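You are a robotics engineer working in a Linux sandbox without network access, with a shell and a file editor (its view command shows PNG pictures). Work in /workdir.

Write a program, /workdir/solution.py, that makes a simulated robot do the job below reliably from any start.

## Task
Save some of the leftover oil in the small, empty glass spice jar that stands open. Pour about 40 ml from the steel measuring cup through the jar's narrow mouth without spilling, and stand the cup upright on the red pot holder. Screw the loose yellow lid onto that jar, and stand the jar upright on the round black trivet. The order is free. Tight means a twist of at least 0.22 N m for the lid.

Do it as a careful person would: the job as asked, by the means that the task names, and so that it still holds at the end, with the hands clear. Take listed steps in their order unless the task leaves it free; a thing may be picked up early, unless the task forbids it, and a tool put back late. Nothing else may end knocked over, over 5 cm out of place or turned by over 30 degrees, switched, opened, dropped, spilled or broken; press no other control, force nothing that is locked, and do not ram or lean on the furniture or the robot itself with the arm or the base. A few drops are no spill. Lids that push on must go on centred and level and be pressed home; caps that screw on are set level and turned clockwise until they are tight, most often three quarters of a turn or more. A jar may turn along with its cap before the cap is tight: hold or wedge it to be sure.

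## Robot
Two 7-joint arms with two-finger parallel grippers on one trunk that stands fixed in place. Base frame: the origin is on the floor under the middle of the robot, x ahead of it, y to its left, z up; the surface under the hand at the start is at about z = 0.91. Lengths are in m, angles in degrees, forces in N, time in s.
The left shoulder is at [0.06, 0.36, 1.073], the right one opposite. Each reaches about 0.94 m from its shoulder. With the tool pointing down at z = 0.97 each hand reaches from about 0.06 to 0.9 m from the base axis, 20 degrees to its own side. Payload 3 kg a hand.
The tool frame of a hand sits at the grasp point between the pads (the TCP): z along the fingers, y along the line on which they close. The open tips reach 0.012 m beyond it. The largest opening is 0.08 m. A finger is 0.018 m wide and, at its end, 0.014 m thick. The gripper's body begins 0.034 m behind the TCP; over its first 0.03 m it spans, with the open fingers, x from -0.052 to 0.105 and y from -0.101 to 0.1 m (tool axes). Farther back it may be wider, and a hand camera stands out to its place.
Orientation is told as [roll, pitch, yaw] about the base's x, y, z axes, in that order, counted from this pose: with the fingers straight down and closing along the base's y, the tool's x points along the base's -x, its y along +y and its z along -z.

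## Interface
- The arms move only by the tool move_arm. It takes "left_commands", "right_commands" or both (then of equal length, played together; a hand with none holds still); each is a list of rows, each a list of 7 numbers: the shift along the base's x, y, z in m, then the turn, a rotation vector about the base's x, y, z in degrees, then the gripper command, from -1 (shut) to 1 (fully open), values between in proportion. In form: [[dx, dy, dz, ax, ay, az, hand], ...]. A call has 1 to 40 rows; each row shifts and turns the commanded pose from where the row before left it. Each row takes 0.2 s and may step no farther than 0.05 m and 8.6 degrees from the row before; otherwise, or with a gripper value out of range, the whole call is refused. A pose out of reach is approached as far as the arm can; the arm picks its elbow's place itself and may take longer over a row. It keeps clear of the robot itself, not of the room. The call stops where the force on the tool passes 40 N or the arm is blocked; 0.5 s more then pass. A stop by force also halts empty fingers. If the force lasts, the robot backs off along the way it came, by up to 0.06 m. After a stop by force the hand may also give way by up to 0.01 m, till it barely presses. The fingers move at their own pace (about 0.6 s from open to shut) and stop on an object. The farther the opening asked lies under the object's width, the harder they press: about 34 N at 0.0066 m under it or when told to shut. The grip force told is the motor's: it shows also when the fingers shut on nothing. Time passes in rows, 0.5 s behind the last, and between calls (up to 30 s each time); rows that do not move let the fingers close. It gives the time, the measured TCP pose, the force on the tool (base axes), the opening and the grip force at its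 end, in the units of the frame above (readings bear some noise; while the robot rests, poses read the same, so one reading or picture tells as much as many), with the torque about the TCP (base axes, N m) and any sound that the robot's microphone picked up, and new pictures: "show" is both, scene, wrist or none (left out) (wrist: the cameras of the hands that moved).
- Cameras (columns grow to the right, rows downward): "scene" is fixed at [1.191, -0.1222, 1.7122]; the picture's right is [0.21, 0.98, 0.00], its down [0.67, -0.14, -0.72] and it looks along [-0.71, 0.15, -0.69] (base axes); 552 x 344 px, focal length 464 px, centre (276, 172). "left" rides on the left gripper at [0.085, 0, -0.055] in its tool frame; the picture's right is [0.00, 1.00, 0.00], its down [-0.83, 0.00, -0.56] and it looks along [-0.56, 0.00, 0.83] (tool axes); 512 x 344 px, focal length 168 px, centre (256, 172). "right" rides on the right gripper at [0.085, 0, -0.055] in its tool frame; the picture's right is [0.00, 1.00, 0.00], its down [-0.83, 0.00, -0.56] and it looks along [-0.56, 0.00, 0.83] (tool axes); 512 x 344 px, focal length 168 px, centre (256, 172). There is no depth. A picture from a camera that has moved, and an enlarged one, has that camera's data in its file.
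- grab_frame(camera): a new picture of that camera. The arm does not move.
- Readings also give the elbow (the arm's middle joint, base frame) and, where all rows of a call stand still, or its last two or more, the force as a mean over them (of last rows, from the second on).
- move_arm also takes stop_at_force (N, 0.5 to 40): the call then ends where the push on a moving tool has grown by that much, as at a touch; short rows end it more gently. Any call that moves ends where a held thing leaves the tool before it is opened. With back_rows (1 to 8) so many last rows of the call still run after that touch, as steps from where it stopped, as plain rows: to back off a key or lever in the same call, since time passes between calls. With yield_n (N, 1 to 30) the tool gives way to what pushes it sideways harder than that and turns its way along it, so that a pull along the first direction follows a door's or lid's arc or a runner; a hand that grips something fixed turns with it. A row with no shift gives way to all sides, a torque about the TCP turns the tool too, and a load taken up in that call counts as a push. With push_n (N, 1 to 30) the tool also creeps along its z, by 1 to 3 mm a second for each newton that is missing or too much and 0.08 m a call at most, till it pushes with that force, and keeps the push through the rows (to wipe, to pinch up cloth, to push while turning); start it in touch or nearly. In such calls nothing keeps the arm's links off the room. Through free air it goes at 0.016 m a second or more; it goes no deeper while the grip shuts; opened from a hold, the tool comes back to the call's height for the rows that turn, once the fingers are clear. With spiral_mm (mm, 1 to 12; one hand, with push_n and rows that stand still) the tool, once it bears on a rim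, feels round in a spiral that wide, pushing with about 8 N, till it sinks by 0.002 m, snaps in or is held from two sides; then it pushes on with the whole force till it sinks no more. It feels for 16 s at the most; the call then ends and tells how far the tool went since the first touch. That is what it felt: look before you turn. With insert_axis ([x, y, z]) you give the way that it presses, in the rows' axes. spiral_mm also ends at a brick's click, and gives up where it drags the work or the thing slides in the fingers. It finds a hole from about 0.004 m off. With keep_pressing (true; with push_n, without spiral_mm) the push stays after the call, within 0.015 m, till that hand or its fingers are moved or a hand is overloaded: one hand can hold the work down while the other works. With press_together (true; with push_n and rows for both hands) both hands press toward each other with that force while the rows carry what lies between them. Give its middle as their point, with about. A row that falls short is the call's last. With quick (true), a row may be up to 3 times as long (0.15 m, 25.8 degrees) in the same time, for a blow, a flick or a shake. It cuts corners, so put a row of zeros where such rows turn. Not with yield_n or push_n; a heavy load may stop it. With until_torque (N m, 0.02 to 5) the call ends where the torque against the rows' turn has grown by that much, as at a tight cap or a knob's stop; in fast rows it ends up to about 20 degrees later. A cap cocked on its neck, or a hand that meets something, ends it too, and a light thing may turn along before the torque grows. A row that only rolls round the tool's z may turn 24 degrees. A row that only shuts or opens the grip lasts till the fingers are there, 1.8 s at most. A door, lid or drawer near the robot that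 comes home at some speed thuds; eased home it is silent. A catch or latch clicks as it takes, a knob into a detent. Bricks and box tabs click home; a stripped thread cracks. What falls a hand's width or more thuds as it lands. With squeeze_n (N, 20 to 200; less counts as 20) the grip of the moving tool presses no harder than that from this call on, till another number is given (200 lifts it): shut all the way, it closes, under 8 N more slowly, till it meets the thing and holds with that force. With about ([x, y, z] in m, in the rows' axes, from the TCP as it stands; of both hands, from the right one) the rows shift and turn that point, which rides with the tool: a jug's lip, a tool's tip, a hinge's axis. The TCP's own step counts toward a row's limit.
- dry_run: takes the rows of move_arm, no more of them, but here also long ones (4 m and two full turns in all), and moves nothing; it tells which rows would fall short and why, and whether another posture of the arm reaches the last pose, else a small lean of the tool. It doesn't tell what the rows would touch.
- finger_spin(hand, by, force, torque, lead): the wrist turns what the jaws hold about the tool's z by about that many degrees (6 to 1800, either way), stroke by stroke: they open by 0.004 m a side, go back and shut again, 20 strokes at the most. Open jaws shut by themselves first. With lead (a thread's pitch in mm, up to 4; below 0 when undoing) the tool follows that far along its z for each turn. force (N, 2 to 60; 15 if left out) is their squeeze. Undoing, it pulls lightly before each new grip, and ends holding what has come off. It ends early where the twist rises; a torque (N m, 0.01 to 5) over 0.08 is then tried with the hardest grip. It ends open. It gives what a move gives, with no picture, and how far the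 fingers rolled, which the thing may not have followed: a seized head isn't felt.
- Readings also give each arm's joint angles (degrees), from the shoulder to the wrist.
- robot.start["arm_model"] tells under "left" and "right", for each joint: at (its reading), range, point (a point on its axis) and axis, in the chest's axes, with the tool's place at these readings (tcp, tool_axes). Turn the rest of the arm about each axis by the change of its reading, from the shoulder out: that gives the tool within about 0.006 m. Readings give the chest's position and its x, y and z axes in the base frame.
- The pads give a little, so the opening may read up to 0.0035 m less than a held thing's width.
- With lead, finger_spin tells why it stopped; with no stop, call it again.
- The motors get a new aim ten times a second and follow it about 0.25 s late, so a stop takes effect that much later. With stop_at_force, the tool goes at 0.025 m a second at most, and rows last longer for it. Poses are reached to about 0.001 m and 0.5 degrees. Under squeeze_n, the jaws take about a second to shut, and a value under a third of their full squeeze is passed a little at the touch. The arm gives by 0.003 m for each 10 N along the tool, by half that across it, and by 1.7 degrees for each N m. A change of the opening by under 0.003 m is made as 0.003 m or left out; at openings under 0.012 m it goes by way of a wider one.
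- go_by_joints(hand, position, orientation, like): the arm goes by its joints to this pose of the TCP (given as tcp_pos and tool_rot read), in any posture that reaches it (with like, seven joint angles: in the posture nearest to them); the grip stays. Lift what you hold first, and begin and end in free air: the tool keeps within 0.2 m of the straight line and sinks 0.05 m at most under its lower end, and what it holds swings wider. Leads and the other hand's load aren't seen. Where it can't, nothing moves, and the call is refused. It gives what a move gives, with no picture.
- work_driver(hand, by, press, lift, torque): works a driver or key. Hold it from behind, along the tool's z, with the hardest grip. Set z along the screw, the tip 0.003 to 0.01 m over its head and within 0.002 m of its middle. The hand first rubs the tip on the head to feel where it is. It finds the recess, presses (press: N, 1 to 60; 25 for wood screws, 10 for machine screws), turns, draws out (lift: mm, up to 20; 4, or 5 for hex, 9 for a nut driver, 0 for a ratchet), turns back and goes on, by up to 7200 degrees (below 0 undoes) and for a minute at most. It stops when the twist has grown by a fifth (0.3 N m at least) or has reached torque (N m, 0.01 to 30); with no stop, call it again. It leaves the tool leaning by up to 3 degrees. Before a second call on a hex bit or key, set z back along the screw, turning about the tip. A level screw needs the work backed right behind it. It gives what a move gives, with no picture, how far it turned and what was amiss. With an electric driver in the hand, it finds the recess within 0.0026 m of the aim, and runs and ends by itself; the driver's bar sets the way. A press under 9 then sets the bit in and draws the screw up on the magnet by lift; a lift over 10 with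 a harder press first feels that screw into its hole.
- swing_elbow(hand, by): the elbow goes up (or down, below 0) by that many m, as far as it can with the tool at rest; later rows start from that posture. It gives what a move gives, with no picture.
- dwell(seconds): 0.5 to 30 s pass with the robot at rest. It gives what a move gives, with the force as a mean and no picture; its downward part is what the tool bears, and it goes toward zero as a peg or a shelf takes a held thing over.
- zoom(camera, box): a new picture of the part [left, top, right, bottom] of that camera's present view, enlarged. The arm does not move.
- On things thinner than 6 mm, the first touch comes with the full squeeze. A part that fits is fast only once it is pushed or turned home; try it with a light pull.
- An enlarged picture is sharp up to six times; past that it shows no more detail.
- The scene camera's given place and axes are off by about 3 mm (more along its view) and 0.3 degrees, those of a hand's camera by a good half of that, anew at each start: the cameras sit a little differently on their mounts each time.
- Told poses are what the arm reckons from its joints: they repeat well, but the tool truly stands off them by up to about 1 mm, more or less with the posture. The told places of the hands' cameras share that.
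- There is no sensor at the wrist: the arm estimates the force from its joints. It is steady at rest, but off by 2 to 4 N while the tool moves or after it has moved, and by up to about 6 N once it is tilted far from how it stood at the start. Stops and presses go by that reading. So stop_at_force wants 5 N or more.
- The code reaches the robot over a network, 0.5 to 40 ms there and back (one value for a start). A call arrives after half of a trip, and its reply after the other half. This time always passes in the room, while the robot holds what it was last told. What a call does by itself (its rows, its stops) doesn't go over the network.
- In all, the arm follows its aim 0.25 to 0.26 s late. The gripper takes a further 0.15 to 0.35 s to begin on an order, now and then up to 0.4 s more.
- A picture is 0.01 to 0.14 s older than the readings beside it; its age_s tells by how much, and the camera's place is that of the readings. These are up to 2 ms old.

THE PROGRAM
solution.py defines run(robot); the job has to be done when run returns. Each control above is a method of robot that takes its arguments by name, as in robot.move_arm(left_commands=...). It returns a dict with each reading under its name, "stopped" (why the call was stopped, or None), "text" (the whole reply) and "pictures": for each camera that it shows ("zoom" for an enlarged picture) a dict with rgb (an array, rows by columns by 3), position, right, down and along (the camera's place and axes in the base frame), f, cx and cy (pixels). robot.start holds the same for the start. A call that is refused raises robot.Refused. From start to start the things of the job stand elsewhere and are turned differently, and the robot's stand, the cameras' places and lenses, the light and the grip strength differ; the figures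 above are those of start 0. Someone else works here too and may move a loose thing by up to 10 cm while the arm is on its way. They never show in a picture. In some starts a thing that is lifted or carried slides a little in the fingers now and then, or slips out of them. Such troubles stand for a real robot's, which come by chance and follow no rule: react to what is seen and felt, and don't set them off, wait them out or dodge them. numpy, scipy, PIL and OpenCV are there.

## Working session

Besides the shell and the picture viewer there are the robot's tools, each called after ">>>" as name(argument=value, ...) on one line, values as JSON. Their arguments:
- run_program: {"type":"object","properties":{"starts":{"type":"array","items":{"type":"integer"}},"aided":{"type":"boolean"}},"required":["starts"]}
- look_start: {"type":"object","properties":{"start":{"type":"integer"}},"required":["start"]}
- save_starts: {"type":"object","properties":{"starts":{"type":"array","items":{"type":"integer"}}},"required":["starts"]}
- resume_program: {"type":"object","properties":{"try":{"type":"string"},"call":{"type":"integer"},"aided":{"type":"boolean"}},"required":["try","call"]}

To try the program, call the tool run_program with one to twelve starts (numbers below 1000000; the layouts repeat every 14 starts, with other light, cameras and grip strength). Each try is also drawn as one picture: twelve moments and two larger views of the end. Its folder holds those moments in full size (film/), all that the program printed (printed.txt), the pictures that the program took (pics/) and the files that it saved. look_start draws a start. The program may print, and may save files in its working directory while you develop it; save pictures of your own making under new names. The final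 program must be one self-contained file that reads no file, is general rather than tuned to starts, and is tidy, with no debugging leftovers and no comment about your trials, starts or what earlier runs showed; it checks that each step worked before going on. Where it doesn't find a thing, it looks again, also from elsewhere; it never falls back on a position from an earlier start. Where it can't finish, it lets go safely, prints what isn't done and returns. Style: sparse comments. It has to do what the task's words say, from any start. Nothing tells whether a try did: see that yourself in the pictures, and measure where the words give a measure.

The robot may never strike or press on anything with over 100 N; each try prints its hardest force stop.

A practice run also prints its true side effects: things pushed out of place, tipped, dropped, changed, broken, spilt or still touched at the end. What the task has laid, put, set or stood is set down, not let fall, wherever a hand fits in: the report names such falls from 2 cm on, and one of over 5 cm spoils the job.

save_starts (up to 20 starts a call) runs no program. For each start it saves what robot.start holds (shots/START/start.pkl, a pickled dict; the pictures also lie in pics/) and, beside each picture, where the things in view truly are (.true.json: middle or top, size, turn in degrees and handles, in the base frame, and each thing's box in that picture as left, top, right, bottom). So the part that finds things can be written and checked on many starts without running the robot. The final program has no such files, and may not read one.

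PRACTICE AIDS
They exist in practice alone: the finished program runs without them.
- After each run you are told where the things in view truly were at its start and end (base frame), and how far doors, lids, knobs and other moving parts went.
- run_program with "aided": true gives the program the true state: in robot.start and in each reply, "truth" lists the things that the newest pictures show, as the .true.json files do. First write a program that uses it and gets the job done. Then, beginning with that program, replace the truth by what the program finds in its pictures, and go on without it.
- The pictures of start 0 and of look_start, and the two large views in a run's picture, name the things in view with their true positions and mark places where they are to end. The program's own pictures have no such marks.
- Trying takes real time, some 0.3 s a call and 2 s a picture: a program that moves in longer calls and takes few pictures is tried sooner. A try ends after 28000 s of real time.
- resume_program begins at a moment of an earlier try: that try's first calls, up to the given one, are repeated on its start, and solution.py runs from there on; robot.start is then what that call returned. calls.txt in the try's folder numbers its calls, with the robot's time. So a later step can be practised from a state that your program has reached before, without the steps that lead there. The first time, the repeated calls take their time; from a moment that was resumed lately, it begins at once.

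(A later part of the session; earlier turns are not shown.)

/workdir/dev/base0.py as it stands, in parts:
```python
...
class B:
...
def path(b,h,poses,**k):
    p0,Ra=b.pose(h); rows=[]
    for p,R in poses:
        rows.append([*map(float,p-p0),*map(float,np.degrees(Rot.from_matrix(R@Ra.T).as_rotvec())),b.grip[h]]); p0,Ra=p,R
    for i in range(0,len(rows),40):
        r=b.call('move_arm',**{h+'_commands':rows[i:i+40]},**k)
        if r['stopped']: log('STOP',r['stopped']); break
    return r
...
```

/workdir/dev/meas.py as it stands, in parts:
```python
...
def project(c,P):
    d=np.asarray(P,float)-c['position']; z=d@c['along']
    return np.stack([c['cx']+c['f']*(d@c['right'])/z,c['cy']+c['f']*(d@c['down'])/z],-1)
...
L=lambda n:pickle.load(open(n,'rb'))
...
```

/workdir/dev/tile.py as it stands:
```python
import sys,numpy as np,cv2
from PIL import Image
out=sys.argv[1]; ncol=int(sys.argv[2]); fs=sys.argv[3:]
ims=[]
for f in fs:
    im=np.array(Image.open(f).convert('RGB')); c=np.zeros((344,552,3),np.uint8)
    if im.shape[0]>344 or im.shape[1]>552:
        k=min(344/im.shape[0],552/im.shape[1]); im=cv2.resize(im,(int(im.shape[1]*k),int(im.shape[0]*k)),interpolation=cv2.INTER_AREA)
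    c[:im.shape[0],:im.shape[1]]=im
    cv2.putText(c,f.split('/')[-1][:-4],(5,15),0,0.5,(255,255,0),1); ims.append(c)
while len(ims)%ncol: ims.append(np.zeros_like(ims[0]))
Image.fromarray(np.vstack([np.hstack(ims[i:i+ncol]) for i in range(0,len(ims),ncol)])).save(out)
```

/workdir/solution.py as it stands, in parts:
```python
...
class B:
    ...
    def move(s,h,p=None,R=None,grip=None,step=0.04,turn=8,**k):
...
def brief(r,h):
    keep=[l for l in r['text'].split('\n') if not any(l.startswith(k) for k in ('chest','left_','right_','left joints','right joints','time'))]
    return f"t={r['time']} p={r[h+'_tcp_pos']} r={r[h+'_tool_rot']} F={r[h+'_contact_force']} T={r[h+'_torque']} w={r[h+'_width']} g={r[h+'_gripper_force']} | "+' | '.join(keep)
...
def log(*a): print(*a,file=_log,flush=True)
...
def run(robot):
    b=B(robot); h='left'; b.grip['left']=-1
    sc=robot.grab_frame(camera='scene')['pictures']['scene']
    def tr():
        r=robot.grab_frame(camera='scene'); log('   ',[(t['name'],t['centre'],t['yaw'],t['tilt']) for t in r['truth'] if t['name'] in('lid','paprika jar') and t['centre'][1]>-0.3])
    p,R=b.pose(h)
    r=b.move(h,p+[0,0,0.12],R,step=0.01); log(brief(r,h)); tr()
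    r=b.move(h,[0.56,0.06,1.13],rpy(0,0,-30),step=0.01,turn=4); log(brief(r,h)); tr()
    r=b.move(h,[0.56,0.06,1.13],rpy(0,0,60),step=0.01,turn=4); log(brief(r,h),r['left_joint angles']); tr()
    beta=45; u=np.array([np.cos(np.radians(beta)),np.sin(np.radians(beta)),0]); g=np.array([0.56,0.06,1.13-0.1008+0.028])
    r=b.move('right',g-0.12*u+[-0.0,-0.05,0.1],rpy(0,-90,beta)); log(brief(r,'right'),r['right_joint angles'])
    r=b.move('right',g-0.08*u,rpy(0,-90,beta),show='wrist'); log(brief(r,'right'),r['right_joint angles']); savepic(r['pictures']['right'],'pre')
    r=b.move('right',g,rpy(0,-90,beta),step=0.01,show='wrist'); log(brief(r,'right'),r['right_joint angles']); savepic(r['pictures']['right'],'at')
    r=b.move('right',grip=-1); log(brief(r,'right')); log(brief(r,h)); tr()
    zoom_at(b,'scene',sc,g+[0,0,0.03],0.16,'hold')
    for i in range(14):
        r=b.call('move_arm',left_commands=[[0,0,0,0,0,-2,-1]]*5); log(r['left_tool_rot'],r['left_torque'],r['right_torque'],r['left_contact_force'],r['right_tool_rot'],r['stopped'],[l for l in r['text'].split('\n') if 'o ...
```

```bash
cd /workdir; d=$(ls -d runs/* | tail -1); sed "s/'paprika jar', //; s/'lid', //" $d/log.txt; cd $d; python3 ../../dev/tile.py /workdir/dev/t.png 3 pre.png at.png hold.png
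```

```text
t=126.9 p=[0.6834, 0.0434, 1.1095] r=[0.3, -0.2, 0.1] F=[0.0, -0.5, -2.7] T=[-0.02, 0.0, 0.0] w=0.0381 g=33.5 | 
    [([0.683, 0.044, 1.059], 48.0, 1), ([0.683, 0.044, 1.104], -149.0, 1)]
t=130.0 p=[0.5604, 0.0601, 1.1294] r=[-0.1, 0.4, -29.9] F=[-0.6, -1.9, -4.6] T=[0.16, -0.14, 0.13] w=0.0381 g=33.9 | 
    [([0.56, 0.061, 1.079], 18.0, 1), ([0.56, 0.06, 1.123], -179.0, 1)]
t=135.2 p=[0.5603, 0.0601, 1.1298] r=[0.0, 0.0, 59.7] F=[1.2, -0.8, -3.1] T=[0.03, 0.21, 0.09] w=0.0381 g=33.7 |  [22.5, 4.2, 8.7, 104.6, -0.7, 71.2, 91.1]
    [([0.56, 0.06, 1.079], 108.0, 1), ([0.56, 0.06, 1.124], -90.0, 1)]
t=139.3 p=[0.4749, -0.075, 1.1562] r=[-60.9, -89.8, 105.7] F=[1.2, 0.0, 2.5] T=[0.23, 0.2, 0.32] w=0.0801 g=0.0 |  [-14.3, -38.6, 46.1, 154.2, 155.2, 47.2, -134.6]
t=140.4 p=[0.4912, -0.0361, 1.1055] r=[12.3, -89.7, 33.4] F=[2.1, -2.4, 2.0] T=[0.16, 0.15, 0.39] w=0.0801 g=0.0 | right hand out of reach, approached as far as the arm can: row 3 (row 3: joint 5 at its end (1 is at the shoulder); short by 0.031 m and 0.0 degrees) [-9.6, -21.1, 44.6, 149.8, 163.3, 48.5, -153.8]
t=141.7 p=[0.5025, -0.0224, 1.0989] r=[18.0, -89.6, 28.3] F=[2.4, -2.5, 2.6] T=[0.08, 0.2, 0.37] w=0.0801 g=0.1 | right hand out of reach, approached as far as the arm can: row 3 (row 3: joint 5 at its end (1 is at the shoulder); short by 0.011 m and 1.0 degrees) [-7.8, -15.3, 42.9, 146.8, 163.6, 48.4, -158.3]
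t=143.6 p=[0.5025, -0.0224, 1.0988] r=[18.1, -89.6, 28.3] F=[2.4, -2.5, 2.6] T=[0.07, 0.21, 0.37] w=0.0 g=25.9 | 
t=143.6 p=[0.5604, 0.06, 1.1297] r=[0.0, 0.0, 59.7] F=[0.7, -1.6, -3.9] T=[0.09, 0.13, 0.08] w=0.0381 g=33.7 | 
    [([0.56, 0.06, 1.079], 108.0, 1), ([0.56, 0.06, 1.124], -90.0, 1)]
[0.2, -0.4, 49.9] [0.03, 0.14, -0.03] [0.07, 0.2, 0.35] [1.0, -0.7, -2.7] [16.9, -89.6, 29.5] None []
    [([0.56, 0.06, 1.079], 98.0, 0), ([0.56, 0.06, 1.124], -99.0, 0)]
[0.1, -0.1, 40.0] [0.24, -0.05, 0.14] [0.07, 0.21, 0.39] [-0.1, -2.7, -0.7] [17.2, -89.6, 29.1] None []
    [([0.56, 0.06, 1.08], 88.0, 0), ([0.56, 0.06, 1.124], -109.0, 0)]
[0.1, -0.1, 30.0] [0.06, 0.01, 0.04] [0.07, 0.2, 0.36] [-0.8, -0.2, -2.6] [17.2, -89.6, 29.1] None []
    [([0.56, 0.061, 1.079], 78.0, 0), ([0.561, 0.061, 1.124], -119.0, 0)]
[0.1, -0.1, 19.9] [0.14, -0.01, -0.02] [0.08, 0.2, 0.37] [0.0, -1.7, -3.1] [16.8, -89.6, 29.6] None []
    [([0.56, 0.06, 1.079], 68.0, 0), ([0.561, 0.06, 1.124], -129.0, 0)]
[0.1, 0.0, 10.1] [0.12, -0.06, 0.12] [0.08, 0.2, 0.36] [-0.9, -1.0, -3.4] [17.2, -89.6, 29.2] None []
    [([0.56, 0.06, 1.079], 58.0, 1), ([0.561, 0.06, 1.124], -139.0, 1)]
[0.0, -0.4, 0.0] [-0.06, -0.04, 0.02] [0.08, 0.2, 0.38] [-0.4, -0.5, -3.1] [17.4, -89.6, 28.9] None []
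    [([0.561, 0.06, 1.079], 48.0, 0), ([0.561, 0.06, 1.124], -149.0, 0)]
[0.0, -0.3, -10.2] [-0.13, 0.2, 0.11] [0.07, 0.21, 0.38] [0.5, 0.7, -2.8] [17.2, -89.6, 29.1] None []
    [([0.561, 0.06, 1.079], 38.0, 0), ([0.561, 0.06, 1.124], -160.0, 0)]
[-0.1, -0.3, -19.9] [0.01, 0.11, 0.02] [0.15, 0.2, 0.37] [0.2, 0.0, -0.9] [17.0, -89.6, 29.4] None []
    [([0.56, 0.06, 1.079], 28.0, 0), ([0.56, 0.06, 1.124], -169.0, 0)]
[-0.1, -0.2, -30.1] [0.4, 0.09, 0.14] [0.14, 0.2, 0.36] [0.3, -3.3, -2.6] [17.2, -89.6, 29.1] None []
    [([0.56, 0.06, 1.079], 18.0, 0), ([0.56, 0.06, 1.124], -180.0, 0)]
[-0.1, -0.2, -40.1] [-0.03, -0.14, -0.06] [0.14, 0.2, 0.36] [0.1, -0.7, -2.3] [17.3, -89.6, 29.0] None []
    [([0.56, 0.061, 1.079], 8.0, 0), ([0.561, 0.06, 1.124], 170.0, 0)]
[-0.2, -0.2, -50.1] [0.15, -0.04, 0.04] [0.15, 0.19, 0.38] [-0.2, -1.8, -3.5] [17.4, -89.6, 28.9] None []
    [([0.56, 0.06, 1.079], -2.0, 0), ([0.561, 0.06, 1.124], 161.0, 0)]
[-0.2, -0.2, -60.3] [0.03, 0.11, 0.2] [0.14, 0.2, 0.37] [0.9, -1.4, -4.1] [17.1, -89.6, 29.2] None []
    [([0.56, 0.06, 1.079], -13.0, 0), ([0.561, 0.06, 1.124], 150.0, 0)]
[-0.2, -0.2, -70.2] [0.09, 0.1, 0.15] [0.14, 0.2, 0.36] [0.9, -2.2, -1.3] [17.1, -89.6, 29.3] None []
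    [([0.561, 0.061, 1.079], -22.0, 0), ([0.561, 0.061, 1.123], 140.0, 0)]
[0.0, -0.3, -80.0] [0.02, -0.1, 0.05] [0.17, 0.19, 0.31] [-1.7, -0.8, -4.0] [16.6, -89.6, 29.8] None []
    [([0.561, 0.061, 1.079], -32.0, 0), ([0.561, 0.061, 1.124], 131.0, 0)]
```

View /workdir/dev/t.png

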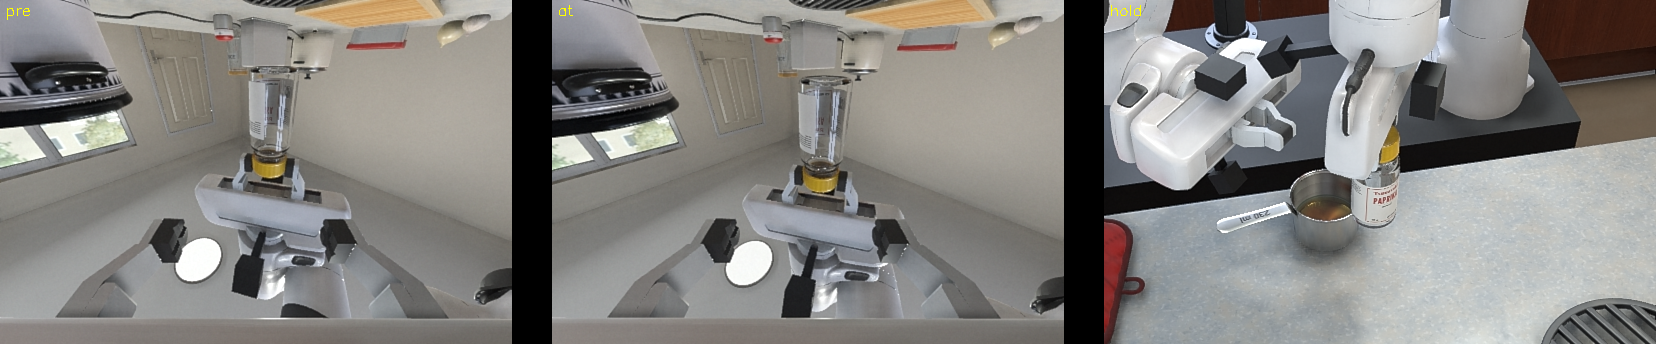

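```bash
cd /workdir; cat > dev/kin.py <<'E'
import pickle,numpy as np
from scipy.spatial.transform import Rotation as Rot
R0=np.diag([-1.,1.,-1.])
def rot(axis,deg):
    a=np.array(axis,float); return Rot.from_rotvec(a/np.linalg.norm(a)*np.radians(deg)).as_matrix()
def rpy(r,p,y): return Rot.from_euler('xyz',[r,p,y],degrees=True).as_matrix()@R0
S=pickle.load(open('/workdir/shots/0/start.pkl','rb'))
def rod(a,t):
    K=np.array([[0,-a[2],a[1]],[a[2],0,-a[0]],[-a[1],a[0],0]]); return np.eye(3)+np.sin(t)*K+(1-np.cos(t))*K@K
class Arm:
    def __init__(s,h):
        m=S['arm_model'][h]; s.q0=np.array(m['at']); s.lim=np.array(m['range']); s.P=np.array(m['point'])+[0,0,1.073]; s.A=np.array(m['axis']); s.A/=np.linalg.norm(s.A,axis=1)[:,None]
        s.t=np.array(m['tcp'])+[0,0,1.073]; s.R=np.array(m['tool_axes']).T
    def fk(s,q):
        R=np.eye(3); t=np.zeros(3); Ps=[]; As=[]
        for i in range(7):
            Ps.append(R@s.P[i]+t); As.append(R@s.A[i])
            Ri=rod(s.A[i],np.radians(q[i]-s.q0[i])); t=t+R@(s.P[i]-Ri@s.P[i]); R=R@Ri
        return R@s.t+t,R@s.R,np.array(Ps),np.array(As)
    def ik(s,p,R,q,it=60,k=0.3):
        q=np.array(q,float); mid=s.lim.mean(1); half=(s.lim[:,1]-s.lim[:,0])/2
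        for n in range(it):
            pp,RR,Ps,As=s.fk(q); e=np.r_[p-pp,Rot.from_matrix(R@RR.T).as_rotvec()*0.3]
            J=np.vstack([np.cross(As,pp-Ps).T,As.T*0.3]); Ji=J.T@np.linalg.inv(J@J.T+1e-5*np.eye(6))
            x=(q-mid)/half; g=-k*x**5*(n<it-5)
            dq=np.degrees(Ji@e+(np.eye(7)-Ji@J)@g); dq*=min(1,15/max(abs(dq).max(),1e-9)); q=np.clip(q+dq,s.lim[:,0],s.lim[:,1])
        return q,np.linalg.norm(e)
    def margin(s,q): return min((q-s.lim[:,0]).min(),(s.lim[:,1]-q).min())
    def track(s,q,poses,k=0.05):
        worst=999;err=0
        for p,R in poses:
            q,e=s.ik(p,R,q,it=12,k=k); worst=min(worst,s.margin(q)); err=max(err,e)
        return q,worst,err
def line(p0,R0_,p1,R1,n=20):
    rv=Rot.from_matrix(R1@R0_.T).as_rotvec()
    return [(np.array(p0)+(np.array(p1)-p0)*t,Rot.from_rotvec(rv*t).as_matrix()@R0_) for t in np.linspace(0,1,n)[1:]]
if __name__=='__main__':
    np.set_printoptions(precision=2,suppress=True,linewidth=150)
    a=Arm('right')
    for g in ([0.56,0.06,1.05],[0.56,0.15,1.05],[0.62,0.1,1.05],[0.5,0.1,1.05]):
      for beta in (0,70,90,110):
        u=np.array([np.cos(np.radians(beta)),np.sin(np.radians(beta)),0]); g=np.array(g)
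        p1=g-0.15*u+[0,0,0.1]
        P=line(a.t,a.R,p1,rpy(0,0,beta))+line(p1,rpy(0,0,beta),g-0.1*u,rpy(0,-90,beta))+line(g-0.1*u,rpy(0,-90,beta),g,rpy(0,-90,beta),5)
        q,w,e=a.track(a.q0,P); Ps=a.fk(q)[2]
        print(g,beta,np.round(q),round(w),round(e,4),'wrist',Ps[4],'elbow',Ps[3])
E
python3 dev/kin.py
```

```text
[0.56 0.06 1.05] 0 [ -22.   58.   81.  130. -154.  100.  116.] 0 0.0986 wrist [ 0.35 -0.02  1.09] elbow [ 0.35 -0.39  1.23]
[0.56 0.06 1.05] 70 [  35.   12.   -3.  128.  134.   60. -152.] 30 0.0 wrist [ 0.45 -0.12  1.13] elbow [ 0.18 -0.28  1.37]
[0.56 0.06 1.05] 90 [  16.   18.   10.  120.  108.   71. -142.] 46 0.0 wrist [ 0.51 -0.15  1.12] elbow [ 0.22 -0.3   1.35]
[0.56 0.06 1.05] 110 [   1.   29.   25.  107.   83.   80. -134.] 67 0.0 wrist [ 0.57 -0.16  1.11] elbow [ 0.28 -0.32  1.31]
[0.56 0.15 1.05] 0 [  -2.   55.   72.  114. -147.   98.  118.] 0 0.0857 wrist [0.35 0.07 1.09] elbow [ 0.34 -0.29  1.23]
[0.56 0.15 1.05] 70 [  27.   20.   14.  115.  139.   50. -157.] 25 0.0 wrist [ 0.46 -0.03  1.13] elbow [ 0.22 -0.26  1.34]
[0.56 0.15 1.05] 90 [  11.   27.   27.  109.  109.   58. -143.] 53 0.0 wrist [ 0.51 -0.06  1.12] elbow [ 0.26 -0.28  1.32]
[0.56 0.15 1.05] 110 [  -1.   40.   40.   98.   79.   66. -130.] 59 0.0 wrist [ 0.57 -0.07  1.11] elbow [ 0.31 -0.31  1.28]
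[0.62 0.1  1.05] 0 [ -12.   56.   73.  115. -152.   91.  117.] 0 0.0913 wrist [0.41 0.02 1.09] elbow [ 0.35 -0.34  1.23]
[0.62 0.1  1.05] 70 [  16.   23.   18.  112.  129.   51. -152.] 35 0.0 wrist [ 0.51 -0.08  1.13] elbow [ 0.24 -0.28  1.33]
[0.62 0.1  1.05] 90 [   1.   32.   31.  104.   99.   59. -138.] 61 0.0 wrist [ 0.56 -0.11  1.12] elbow [ 0.29 -0.31  1.3 ]
[0.62 0.1  1.05] 110 [  -7.   46.   42.   90.   69.   69. -125.] 53 0.0 wrist [ 0.62 -0.12  1.1 ] elbow [ 0.33 -0.34  1.25]
[0.5  0.1  1.05] 0 [-48. -88.  89. 131. -26.   1. 114.] 0 0.1439 wrist [0.29 0.02 1.09] elbow [-0.09 -0.07  1.09]
[0.5  0.1  1.05] 70 [  47.    8.   -8.  132.  143.   57. -156.] 21 0.0 wrist [ 0.4  -0.08  1.13] elbow [ 0.15 -0.27  1.37]
[0.5  0.1  1.05] 90 [  29.   13.    4.  126.  116.   69. -145.] 38 0.0 wrist [ 0.45 -0.11  1.12] elbow [ 0.19 -0.28  1.36]
[0.5  0.1  1.05] 110 [  11.   23.   19.  115.   92.   79. -137.] 58 0.0 wrist [ 0.51 -0.11  1.11] elbow [ 0.24 -0.3   1.33]
```

```bash
cd /workdir; python3 - <<'E'
s=open('solution.py').read()
s=s.replace("beta=45","beta=95").replace("0.56,0.06,","0.56,0.12,")
s=s.replace("    r=b.move('right',g-0.12*u+[-0.0,-0.05,0.1],rpy(0,-90,beta)); log(brief(r,'right'),r['right_joint angles'])","    r=b.move('right',g-0.3*u+[0,0,0.1],rpy(0,0,beta)); r=b.move('right',g-0.16*u+[0,0,0.03],rpy(0,-90,beta)); log(brief(r,'right'),r['right_joint angles'])")
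s=s.replace("log('   ',[(t['name'],t['centre'],t['yaw'],t['tilt']) for","log('   ',[(t['centre'][2],t['yaw'],t['tilt']) for")
open('solution.py','w').write(s)
E
```

```text
(no output)
```

>>> resume_program(try="004_start0", call=40, aided=true)

```text
start 0: the program ran to its end; ended at 169 s after 42 calls; force stops 0; side effects: spice jar is still touched; spice jar/cap is still touched; picture: runs/009_start0/film.png
truly, at the start (base frame, m): measuring cup middle [0.466, -0.008, 0.936], turned -79.0 degrees; paprika jar middle [0.683, 0.045, 0.96], turned 35.0 degrees; pot holder middle [0.484, -0.272, 0.916], turned -13.0 degrees; trivet top [0.718, 0.281, 0.928], turned 23.0 degrees; lid middle [0.52, 0.12, 0.919], turned 90.0 degrees; lid middle [0.54, -0.43, 1.004], turned 90.0 degrees; trivet middle [0.718, 0.281, 0.919], turned 23.0 degrees; oregano jar middle [0.54, -0.43, 0.96], turned 90.0 degrees
truly, at the end (base frame, m): paprika jar middle [0.56, 0.117, 1.08], turned 94.0 degrees; pot holder middle [0.484, -0.272, 0.916], turned -13.0 degrees; trivet top [0.718, 0.281, 0.928], turned 23.0 degrees; lid middle [0.56, 0.118, 1.124], turned -122.0 degrees; trivet middle [0.718, 0.281, 0.919], turned 23.0 degrees
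truly, parts that move: heat dial turns from 0 (shut) to 180 (open) degrees: 0 at the start, 0 to 0 on the way, 0 at the end
```

```bash
cd /workdir; d=$(ls -d runs/* | tail -1); tail -n +7 $d/log.txt; cd $d; python3 ../../dev/tile.py /workdir/dev/t.png 3 pre.png at.png hold.png
```

```text
t=141.4 p=[0.5738, -0.0391, 1.0878] r=[154.8, -89.6, -59.8] F=[2.1, -1.6, 2.2] T=[0.1, -0.13, 0.19] w=0.0801 g=0.0 |  [17.1, 13.3, -4.3, 121.8, 96.6, 85.3, -135.0]
t=142.5 p=[0.5671, 0.0396, 1.0563] r=[-25.8, -89.8, 120.4] F=[0.9, -2.1, 3.6] T=[0.12, -0.13, 0.17] w=0.0801 g=0.1 |  [21.8, 18.7, 0.3, 118.1, 102.7, 77.9, -138.2]
t=145.0 p=[0.5599, 0.1206, 1.0572] r=[77.0, -89.6, 18.3] F=[0.3, -2.1, 2.3] T=[0.14, -0.1, 0.26] w=0.0801 g=0.1 |  [26.5, 23.2, 4.4, 111.1, 107.0, 71.0, -137.1]
t=147.2 p=[0.56, 0.1204, 1.0572] r=[78.7, -89.5, 16.4] F=[2.7, -2.5, 1.3] T=[0.26, 0.0, 0.25] w=0.0413 g=33.0 | 
t=147.2 p=[0.5606, 0.1198, 1.13] r=[0.1, 0.0, 59.9] F=[-1.7, -1.2, -2.0] T=[0.15, 0.29, 0.07] w=0.0381 g=33.5 | 
    [(1.079, 108.0, 1), (1.124, -89.0, 1)]
[0.1, 0.1, 50.4] [0.05, 0.26, 0.49] [0.22, -0.02, -0.07] [0.1, -1.9, -2.8] [76.5, -89.5, 18.0] None []
    [(1.079, 107.0, 1), (1.124, -99.0, 1)]
[-0.1, 0.1, 40.2] [0.06, 0.11, 0.93] [0.22, -0.02, -0.62] [2.5, -2.2, -4.3] [72.5, -89.5, 21.4] None []
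    [(1.079, 106.0, 1), (1.124, -109.0, 1)]
[-0.5, 0.2, 29.8] [-0.15, 0.22, 0.9] [0.16, -0.08, -0.57] [-0.3, -4.8, -4.0] [67.8, -89.5, 26.2] None []
    [(1.079, 96.0, 1), (1.124, -120.0, 1)]
[-0.4, -0.2, 19.9] [-0.28, 0.09, 0.74] [0.16, -0.12, -0.52] [3.6, -2.4, -2.8] [50.7, -89.7, 43.4] None []
    [(1.079, 95.0, 1), (1.124, -121.0, 1)]
[-0.4, 0.0, 10.2] [-0.04, 0.0, 0.87] [0.13, -0.22, -0.66] [5.7, -4.6, -3.1] [-11.9, -89.8, 105.9] None []
    [(1.08, 95.0, 1), (1.124, -121.0, 1)]
[-0.4, -0.1, 0.2] [-0.08, 0.01, 0.93] [-0.03, -0.1, -0.79] [1.4, -5.9, -3.4] [-13.9, -89.6, 107.9] None []
    [(1.079, 95.0, 1), (1.124, -121.0, 1)]
[-0.3, -0.1, -10.3] [-0.1, 0.13, 0.79] [-0.05, -0.25, -0.32] [2.7, -5.4, -2.7] [-10.5, -89.6, 104.7] None []
    [(1.079, 95.0, 1), (1.124, -120.0, 1)]
[-0.5, 0.0, -19.6] [-0.14, 0.2, 1.2] [0.06, -0.27, -0.98] [2.0, -6.8, -3.4] [-34.0, -89.5, 127.6] None []
    [(1.08, 94.0, 1), (1.124, -121.0, 1)]
[-0.5, -0.1, -30.1] [-0.06, 0.16, 0.87] [0.15, -0.28, -0.47] [1.8, -7.6, -3.9] [-34.4, -89.5, 128.4] None []
    [(1.08, 94.0, 1), (1.124, -121.0, 1)]
[-0.5, 0.1, -40.0] [-0.04, -0.02, 0.82] [-0.04, -0.29, -0.5] [0.3, -8.4, -2.3] [-23.1, -89.5, 117.3] None []
    [(1.08, 95.0, 1), (1.124, -121.0, 1)]
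[-0.5, 0.1, -49.9] [0.02, 0.06, 0.96] [-0.36, -0.07, -0.46] [-1.0, -8.6, -3.8] [-5.5, -89.4, 99.4] None []
    [(1.08, 94.0, 1), (1.124, -121.0, 1)]
[-0.5, 0.3, -60.3] [-0.09, 0.1, 0.88] [-0.03, 0.03, -0.46] [-3.1, -5.6, -3.5] [0.9, -89.7, 93.0] None []
    [(1.079, 94.0, 1), (1.124, -121.0, 1)]
[-0.4, 0.1, -70.0] [0.03, 0.18, 1.02] [-0.33, -0.07, -0.93] [-1.2, -7.4, -3.3] [-2.8, -89.3, 96.6] None []
    [(1.08, 94.0, 1), (1.124, -122.0, 1)]
[-0.2, 0.0, -80.2] [0.08, 0.01, 0.85] [-0.12, 0.07, -0.71] [-3.2, -5.2, -2.7] [2.1, -89.5, 91.6] None []
    [(1.08, 94.0, 1), (1.124, -122.0, 1)]
```

View /workdir/dev/t.png

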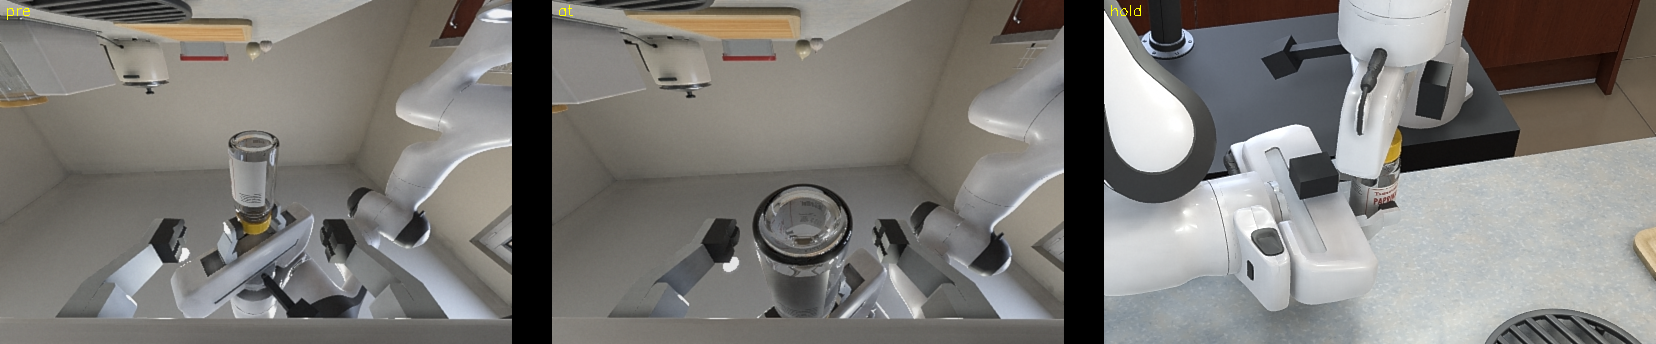

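```bash
cd /workdir; cat > dev/fing1.py <<'E'
import pickle,numpy as np,cv2,glob
from scipy.ndimage import map_coordinates
def edge_line(g,a,b,reach=6):
    a,b=np.array(a,float),np.array(b,float); t=(b-a)/np.linalg.norm(b-a); n=np.array([-t[1],t[0]])
    if (n[0]>0)==(a[0]<256): n=-n       # outward: dark pad -> bright finger
    s=np.arange(-reach,reach+.01,0.1); P=a+(b-a)*np.linspace(0,1,15)[:,None]
    Q=P[:,None]+s[None,:,None]*n
    v=map_coordinates(g,[Q[...,1]-.5,Q[...,0]-.5],order=3).mean(0)
    d=v[10:]-v[:-10]; sm=(s[10:]+s[:-10])/2
    lv=np.log(v+5); dl=lv[10:]-lv[:-10]; k=np.argmax(dl); w=abs(sm-sm[k])<0.8; k=np.flatnonzero(w)[np.argmax(d[w])]
    return n,n@a+sm[k],dl.max()
def corners(rgb):
    g=rgb.astype(float).mean(2); out=[];q=[]
    for m in (lambda u:u,lambda u:512-u):
        A=edge_line(g,(m(165.9),224),(m(158.2),238.5)); B=edge_line(g,(m(160.3),247.3),(m(166.4),258.2))
        out.append(np.linalg.solve([A[0],B[0]],[A[1],B[1]])); q+= [A[2],B[2]]
    return np.array(out),q
if __name__=='__main__':
    np.set_printoptions(precision=2,suppress=True,linewidth=150)
    C=[];Q=[]
    for f in sorted(glob.glob('shots/*/start.pkl'),key=lambda f:int(f.split('/')[1])):
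        s=pickle.load(open(f,'rb'))
        for h in('left','right'):
            c,q=corners(s['pictures'][h]['rgb']); C.append(c.ravel());Q.append(q)
    C=np.array(C); print(C[:10]); print(C.mean(0),C.std(0),len(C),np.min(Q,0))
    X=np.c_[(C[:,0]+C[:,2])/2,(C[:,1]+C[:,3])/2,(C[:,2]-C[:,0])/2,(C[:,3]-C[:,1])]
    print(X.mean(0),X.std(0),X.min(0),X.max(0)); print(X[0::2].mean(0),X[1::2].mean(0))
E
python3 dev/fing1.py; cut -c1-60 runs/007_start4/log.txt | paste - <(grep -o '\[[^[]*$' runs/007_start4/log.txt) | tail -9
```

```text
[[154.36 239.76 353.08 240.34]
 [150.85 241.68 356.42 242.15]
 [157.97 241.5  359.04 241.76]
 [154.38 241.85 355.74 241.51]
 [160.59 241.26 351.98 241.47]
 [157.71 244.32 356.23 243.92]
 [157.71 244.11 359.06 244.79]
 [162.04 239.15 352.88 237.41]
 [156.94 241.3  358.76 241.23]
 [157.23 241.61 350.84 241.67]]
[157.69 240.7  353.89 240.95] [2.8  2.35 2.95 2.33] 40 [0.11 0.01 0.11 0.01]
[255.79 240.83  98.1    0.25] [1.98 1.94 2.09 2.61] [251.93 236.82  94.75  -6.02] [259.27 244.45 102.78   9.82]
[256.03 240.61  98.23   0.53] [255.56 241.04  97.97  -0.04]
t=4.5 p=[0.5844, 0.1443, 1.0956] r=[-0.1, 0.1, 80.3] F=[-1.5	[ 86.   -0.3 -54.4]
t=7.8 p=[0.6542, 0.048, 1.095] r=[-0.1, 0.0, -10.6] F=[-0.8,	[ 84.7  -0.8 -54.4]
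t=11.1 p=[0.5556, -0.0221, 1.0949] r=[0.3, 0.1, -99.8] F=[-0	[ 84.1   0.8 -54.6]
t=14.4 p=[0.4859, 0.0758, 1.095] r=[-0.1, -0.1, 169.9] F=[-0	[ 85.4   0.5 -54.6]
t=16.3 p=[0.3394, -0.0064, 1.1006] r=[-0.1, 10.0, 170.4] F=[	[ 85.4   0.9 -54.5]
t=19.5 p=[0.399, -0.0934, 1.1009] r=[0.1, 10.2, -99.9] F=[-0	[ 84.2   0.5 -54.6]
t=22.9 p=[0.4852, -0.033, 1.1017] r=[0.0, 9.8, -10.2] F=[-1.	[ 84.4  -0.6 -54.3]
t=25.0 p=[0.5547, 0.1703, 1.0649] r=[-0.2, -0.1, -0.4] F=[0.	[ 84.7  -0.8 -54.3]
t=29.9 p=[0.5079, 0.1452, 1.0102] r=[0.6, -49.7, -53.0] F=[0	[ 84.9  -0.4 -54. ]
```

>>> save_starts(starts=[20,21,22,23,24,25,26,27,28,29,30,31,32,33,34,35,36,37,38,39])

```text
shots/20: start.pkl, pics/000_scene.true.json, pics/000_right.true.json, pics/000_left.true.json
shots/21: start.pkl, pics/000_scene.true.json, pics/000_right.true.json, pics/000_left.true.json
shots/22: start.pkl, pics/000_scene.true.json, pics/000_right.true.json, pics/000_left.true.json
shots/23: start.pkl, pics/000_scene.true.json, pics/000_right.true.json, pics/000_left.true.json
shots/24: start.pkl, pics/000_scene.true.json, pics/000_right.true.json, pics/000_left.true.json
shots/25: start.pkl, pics/000_scene.true.json, pics/000_right.true.json, pics/000_left.true.json
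shots/26: start.pkl, pics/000_scene.true.json, pics/000_right.true.json, pics/000_left.true.json
shots/27: start.pkl, pics/000_scene.true.json, pics/000_right.true.json, pics/000_left.true.json
shots/28: start.pkl, pics/000_scene.true.json, pics/000_right.true.json, pics/000_left.true.json
shots/29: start.pkl, pics/000_scene.true.json, pics/000_right.true.json, pics/000_left.true.json
shots/30: start.pkl, pics/000_scene.true.json, pics/000_right.true.json, pics/000_left.true.json
shots/31: start.pkl, pics/000_scene.true.json, pics/000_right.true.json, pics/000_left.true.json
shots/32: start.pkl, pics/000_scene.true.json, pics/000_right.true.json, pics/000_left.true.json
shots/33: start.pkl, pics/000_scene.true.json, pics/000_right.true.json, pics/000_left.true.json
shots/34: start.pkl, pics/000_scene.true.json, pics/000_right.true.json, pics/000_left.true.json
shots/35: start.pkl, pics/000_scene.true.json, pics/000_right.true.json, pics/000_left.true.json
shots/36: start.pkl, pics/000_scene.true.json, pics/000_right.true.json, pics/000_left.true.json
shots/37: start.pkl, pics/000_scene.true.json, pics/000_right.true.json, pics/000_left.true.json
shots/38: start.pkl, pics/000_scene.true.json, pics/000_right.true.json, pics/000_left.true.json
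shots/39: start.pkl, pics/000_scene.true.json, pics/000_right.true.json, pics/000_left.true.json
```

```bash
cd /workdir; cat > dev/fing2.py <<'E'
import pickle,numpy as np,cv2,glob
from scipy.ndimage import map_coordinates, gaussian_filter
from scipy.optimize import minimize
CAM=np.array([0.085,0,-0.055]); a=np.arctan2(.085,.125)
AX=np.array([[0,1,0],[-np.cos(a),0,-np.sin(a)],[-np.sin(a),0,np.cos(a)]])
def back(u,v,x=None,z=None):
    d=np.array([(u-256)/168,(v-172)/168,1])@AX
    return CAM+d*((x-CAM[0])/d[0] if x is not None else (z-CAM[2])/d[2])
def edges(M,w):
    # (start, end, outward) of dark pad edges: beside the finger, under it, and at its tip
    ya,yb,zb,zc=M; out=[]
    for s in(-1,1):
        out+=[([.009,s*(w+ya),-.002],[.009,s*(w+ya),.009],[0,s,0]),([.006,s*(w+yb),zb],[-.005,s*(w+yb),zb],[0,s,0]),([.009,s*(w+.003),zc],[.009,s*(w+.008),zc],[0,0,1])]
    E=np.array(out); t=np.linspace(0,1,10)[None,:,None]
    return E[:,0,None]+(E[:,1]-E[:,0])[:,None]*t,E[:,2,None]
def score(g,P,N,T,h):
    T=np.atleast_2d(T)[:,None,None]
    def S(Q):
        d=(Q-CAM-T)@AX.T
        return map_coordinates(g,[171.5+168*d[...,1]/d[...,2],255.5+168*d[...,0]/d[...,2]],order=1).mean(-1)
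    k=np.where(N[...,2:]>0,1.8,1)
    return S(P+N*h*k)-S(P-N*h*k)
def fit(rgb,M,w=0.04):
    g=rgb.astype(float).mean(2); P,N=edges(M,w); T=np.zeros(3)
    lg=np.log(g+8)
    for st,n,im,h in((.0007,9,lg,.0008),(.0002,4,np.sqrt(g),.0005),(.00005,4,np.sqrt(g),.0005)):
        r=np.arange(-n,n+1)*st; G=T+np.stack(np.meshgrid(r,r,r),-1).reshape(-1,3)
        s=score(im,P,N,G,h); k=np.argmax(np.sign(s).__mul__(np.sqrt(abs(s))).sum(1)); T=G[k]
    return T,s[k]
if __name__=='__main__':
    np.set_printoptions(precision=2,suppress=True,linewidth=150)
    print(back(156.3,243.2,x=.009)*1e3,back(158.8,243.6,x=.009)*1e3,back(175,218.6,x=.009)*1e3)
    ims=[]
    for f in sorted(glob.glob('shots/*/start.pkl'),key=lambda f:int(f.split('/')[1])):
        s=pickle.load(open(f,'rb')); ims+=[s['pictures'][h]['rgb'] for h in('left','right')]
    A=back(156.3,243.2,x=.009);B=back(158.8,243.6,x=.009);C=back(175,218.6,x=.009)
    M=np.array([-A[1]-.04,-B[1]-.04,B[2],C[2]])
    for it in range(4):
        R=[fit(im,M) for im in ims]; T=np.array([r[0] for r in R]); print(M*1e3,T.mean(0)*1e3,T.std(0)*1e3,np.min([r[1] for r in R],0))
        T0=T-T.mean(0); gs=[np.sqrt(im.astype(float).mean(2)) for im in ims]
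        for j in(0,1,3):
            ds=np.arange(-15,16)*1e-4; sc=[]
            for d in ds:
                M2=M.copy();M2[j]+=d;P,N=edges(M2,.04); sc.append(sum(score(g,P,N,t,.0005).sum() for g,t in zip(gs,T0)))
            M[j]+=ds[np.argmax(sc)]
    print(M); print(np.abs(T).max(0)*1e3, T[8]*1e3,T[0]*1e3,T[1]*1e3); print(T[0::2].mean(0)*1e3,T[1::2].mean(0)*1e3)
E
time python3 dev/fing2.py
```

```text
[  9.   -49.41  -5.99] [  9.   -48.07  -6.21] [  9.   -46.28   9.41]
[ 9.41  8.07 -6.21  9.41] [ 0.52 -0.11 -0.55] [1.5  1.15 1.9 ] [ 3.11  2.66  1.18  3.18  2.01 -1.12]
[ 9.11  7.47 -6.21  9.51] [ 0.01 -0.12  0.04] [1.48 1.14 1.89] [ 3.14  2.67  0.98  3.17  1.92 -2.36]
[ 9.11  7.47 -6.21  9.41] [-0.02 -0.12  0.03] [1.47 1.14 1.89] [ 3.14  2.67  0.96  3.22  1.92 -1.07]
[ 9.11  7.47 -6.21  9.41] [-0.02 -0.12  0.03] [1.47 1.14 1.89] [ 3.14  2.67  0.96  3.22  1.92 -1.07]
[ 0.01  0.01 -0.01  0.01]
[3.35 2.9  4.7 ] [-2.1  -0.95  1.8 ] [-1.55  1.15  0.7 ] [-3.35  1.25  3.  ]
[-0.19 -0.16  0.19] [ 0.15 -0.09 -0.13]
real	0m35.687s
user	0m32.490s
sys	0m1.813s
```

```bash
cd /workdir; cat > dev/mv.py <<'E'
import pickle,numpy as np,cv2,sys
sys.path.insert(0,'dev')
from fing2 import *
from meas import project,L
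from PIL import Image
np.set_printoptions(precision=2,suppress=True,linewidth=150)
M=np.array([9.11,7.47,-6.21,9.41])*1e-3
def polar(c,O,rs,n=180):
    th=np.arange(n)*2*np.pi/n; U=np.c_[np.cos(th),np.sin(th),0*th]
    uv=(project(c,O+U[:,None]*rs[None,:,None])-.5).astype(np.float32)
    im=cv2.remap(c['rgb'].astype(np.float32),uv[...,0],uv[...,1],cv2.INTER_LINEAR,borderValue=(np.nan,)*3)
    return im,U
def outline(c,O,r,band=0.003):
    O=np.array(O,float)
    for it in range(4):
        rs=r+np.arange(-band,band,0.00005); im,U=polar(c,O,rs); g=np.linalg.norm(im[:,8:]-im[:,:-8],axis=2); rm=(rs[8:]+rs[:-8])/2
        ok=np.isfinite(g).all(1); g=g[ok];U=U[ok]
        k=np.array([ (lambda j:max(j-8,0)+np.argmax(x[max(j-8,0):j+1]))(np.flatnonzero(x>min(25,0.6*x.max()))[-1]) for x in g]); rho=rm[k]
        A=np.c_[U[:,:2],np.ones(len(U))]; w=np.ones(len(U))
        for _ in range(10):
            x=np.linalg.lstsq(A*w[:,None],rho*w,rcond=None)[0]; e=rho-A@x; w=1/np.sqrt(1+(e/0.00015)**2)
        O[:2]+=x[:2]; r=x[2]; band=0.0015
    return O,r,np.median(abs(e))
def fix(c,T):
    c=dict(c); R=np.array([c['right'],c['down'],c['along']]).T@AX; c['position']=c['tcp'][0]+R@(CAM+T); return c
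if __name__=='__main__':
  d='runs/007_start4/'
  Ts=np.array([fit(L(d+f'{n}.pkl')['full']['rgb'],M)[0] for n in('jar0','jar1','jar2','jar3','cup0','cup1','cup2')]); print(Ts*1e3); T=np.median(Ts,0)
  for mode in('given','told','cal'):
    print(mode)
    for n,O,r in [(f'jar{i}',[0.57,0.062,0.98],0.0215) for i in range(4)]+[(f'cup{i}',[0.4118,-0.0203,0.961],0.04) for i in range(3)]:
        c=L(d+n+'.pkl'); c=c if mode=='given' else fix(c,T*(mode=='cal'))
        O,r,e=outline(c,O,r,0.005); print('  ',n,O*1e3,round(r*1e3,2),round(e*1e3,2))
E
python3 dev/mv.py
```

```text
[[-2.   -0.95  1.75]
 [-2.1  -0.95  1.75]
 [-2.   -1.    1.7 ]
 [-2.   -1.    1.8 ]
 [-1.95 -1.    1.85]
 [-2.   -0.95  1.7 ]
 [-2.1  -0.95  1.7 ]]
given
   jar0 [568.48  58.89 980.  ] 21.4 0.05
   jar1 [567.15  61.71 980.  ] 21.45 0.05
   jar2 [570.62  64.18 980.  ] 21.39 0.05
   jar3 [571.82  61.24 980.  ] 21.33 0.05
   cup0 [414.13 -19.62 961.  ] 39.95 0.1
   cup1 [413.55 -17.62 961.  ] 40.18 0.05
   cup2 [410.69 -18.8  961.  ] 40.15 0.05
told
   jar0 [568.16  60.08 980.  ] 21.52 0.05
   jar1 [567.04  62.79 980.  ] 21.52 0.05
   jar2 [570.17  65.09 980.  ] 21.44 0.05
   jar3 [571.41  61.66 980.  ] 21.38 0.05
   cup0 [414.27 -18.78 961.  ] 40.0 0.1
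   cup1 [413.38 -17.1  961.  ] 40.27 0.05
   cup2 [410.55 -17.69 961.  ] 40.35 0.05
cal
   jar0 [569.46  61.89 980.  ] 21.3 0.05
   jar1 [568.87  61.5  980.  ] 21.3 0.05
   jar2 [568.9   63.25 980.  ] 21.22 0.05
   jar3 [569.58  62.94 980.  ] 21.16 0.05
   cup0 [412.77 -17.56 961.  ] 39.6 0.1
   cup1 [412.14 -18.61 961.  ] 39.87 0.05
   cup2 [412.04 -18.94 961.  ] 39.95 0.05
```

```bash
cd /workdir; cat > dev/cupg.py <<'E'
import sys; sys.path.insert(0,'dev')
from mv import *
T=np.array([-3.35,1.25,3.0])*1e-3
def toolcam(c):
    c=dict(c); c['position']=CAM+T; c['right'],c['down'],c['along']=AX; return c
d='runs/005_start0/'
rows=[]
for n in('shut','w35','w54','w70'):
    c=toolcam(L(d+n+'.pkl'))
    O,r,e=outline(c,[0.07,0,-0.002],0.04,0.004); print(n,O*1e3,r*1e3,e*1e3)
    im,_=polar(c,O,np.arange(0.034,0.043,0.00004),360); a=np.nan_to_num(im).astype(np.uint8).transpose(1,0,2)
    im,_=polar(c,O+[0,0,0.05],np.arange(0.032,0.044,0.00008),360); b=np.nan_to_num(im).astype(np.uint8).transpose(1,0,2)
    a=np.ascontiguousarray(a);b=np.ascontiguousarray(b)
    for k in range(9): cv2.putText(a,str(34+k),(0,k*25+4),0,0.35,(255,255,0))
    for k in range(6): cv2.putText(b,str(32+2*k),(0,k*25+4),0,0.35,(255,255,0))
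    rows.append(np.vstack([a,b]))
Image.fromarray(np.hstack(rows)).save('dev/t.png')
E
python3 dev/cupg.py
```

```text
shut [69.57 -0.13 -2.  ] 40.30579271613222 0.09926771603749329
w35 [69.17 -0.03 -2.  ] 39.042518003009654 0.14943857775742697
w54 [69.15 -0.01 -2.  ] 39.040740637108755 0.19488810826149422
w70 [69.36 -1.11 -2.  ] 39.96760050351324 0.4710202292395396
```

View /workdir/dev/t.png

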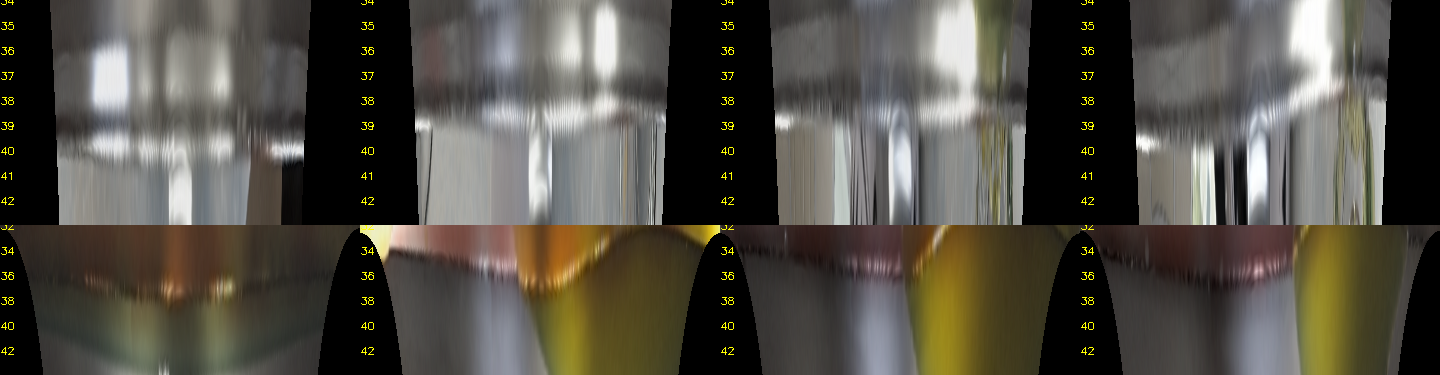

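```bash
cd /workdir; cat > dev/truth.py <<'E'
import json,pickle,numpy as np,glob
def truth(i):
    T={}
    for k in range(i%14,40,14):
      for c in('scene','left','right'):
        for t in json.load(open(f'/workdir/shots/{k}/pics/000_{c}.true.json'))['things']:
            if 'centre' not in t: continue
            n=t['name']
            if n=='lid' and t['centre'][2]>0.95: n='lid2'
            T[n]=t
    c=T['measuring cup']; d=np.array([np.cos(np.radians(c['yaw'])),np.sin(np.radians(c['yaw']))])
    return dict(cup=np.array(c['centre'][:2])-0.0435*d,yaw=c['yaw'],jar=np.array(T['paprika jar']['centre'][:2]),lid=np.array(T['lid']['centre'][:2]),
        pad=np.array(T['pot holder']['centre'][:2]),trivet=np.array(T['trivet']['centre'][:2]),all=T)
def start(i): return pickle.load(open(f'/workdir/shots/{i}/start.pkl','rb'))
E
cat > dev/col.py <<'E'
import sys; sys.path.insert(0,'dev')
from truth import *; from meas import project
import cv2
from PIL import Image
np.set_printoptions(precision=2,suppress=True,linewidth=170)
S={k:[] for k in('table','lid','oil','pad','trivet')}; ims=[]
def samp(c,xy,z,r):
    g=np.mgrid[-1:1:15j,-1:1:15j].reshape(2,-1).T; g=g[np.hypot(*g.T)<=1]*r+xy
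    uv=project(c,np.c_[g,np.full(len(g),z)]).astype(int); ok=(uv[:,0]>0)&(uv[:,0]<511)&(uv[:,1]>0)&(uv[:,1]<212)
    return c['rgb'][uv[ok,1],uv[ok,0]].astype(float) if ok.mean()>.9 else None
for i in range(40):
    s=start(i);T=truth(i)
    for h in('left','right'):
        c=s['pictures'][h]; t=samp(c,np.array([0.6,0]),.91,.14)
        if t is None: continue
        w=np.median(t,0); S['table'].append(w)
        for k,xy,z,r in(('lid',T['lid'],.928,.012),('oil',T['cup'],.925,.012),('pad',T['pad'],.922,.06),('trivet',T['trivet'],.928,.08)):
            v=samp(c,xy,z,r)
            if v is not None:
                v=np.median(v,0)/w; S[k].append([v.mean(),v[1]/v[0],v[2]/v[0],v[2]/v[1]])
    if i%2==0 and i<24:
        X,Y=np.meshgrid(np.arange(.3,.95,.0025),np.arange(-.5,.5,.0025),indexing='ij')
        uv=(project(s['pictures']['left' if i%4 else 'right'],np.stack([X,Y,0*X+.92],-1))-.5).astype(np.float32)
        ims.append(cv2.remap(s['pictures']['left' if i%4 else 'right']['rgb'],uv[...,0],uv[...,1],cv2.INTER_LINEAR))
for k,v in S.items(): print(k,len(v),*np.percentile(v,[0,5,50,95,100],axis=0))
Image.fromarray(np.vstack([np.hstack(ims[j:j+4]) for j in(0,4,8)])).save('dev/t.png')
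print({tuple(truth(i)['all'][n]['foot_top_z']) for i in range(14) for n in('measuring cup','paprika jar')})
E
python3 dev/col.py
```

```text
table 80 [118. 125. 129.] [130.   136.   138.95] [158.  164.  165.5] [186.5 197.2 199.2] [219. 235. 249.]
lid 80 [0.78 0.78 0.2  0.26] [0.83 0.78 0.22 0.27] [0.92 0.8  0.27 0.34] [1.21 0.89 0.65 0.73] [1.44 0.97 0.78 0.8 ]
oil 76 [0.35 0.64 0.38 0.56] [0.42 0.65 0.39 0.58] [0.52 0.72 0.47 0.66] [1.16 0.94 0.86 0.93] [1.57 0.99 0.97 0.99]
pad 69 [0.41 0.25 0.24 0.89] [0.44 0.26 0.24 0.92] [0.5  0.29 0.28 0.97] [0.64 0.4  0.4  1.  ] [0.66 0.42 0.42 1.01]
trivet 74 [0.34 0.97 0.96 0.98] [0.41 0.98 0.98 0.99] [0.51 0.99 1.   1.01] [0.63 1.01 1.04 1.03] [0.72 1.03 1.05 1.03]
{(0.91, 0.962), (0.91, 1.01)}
```

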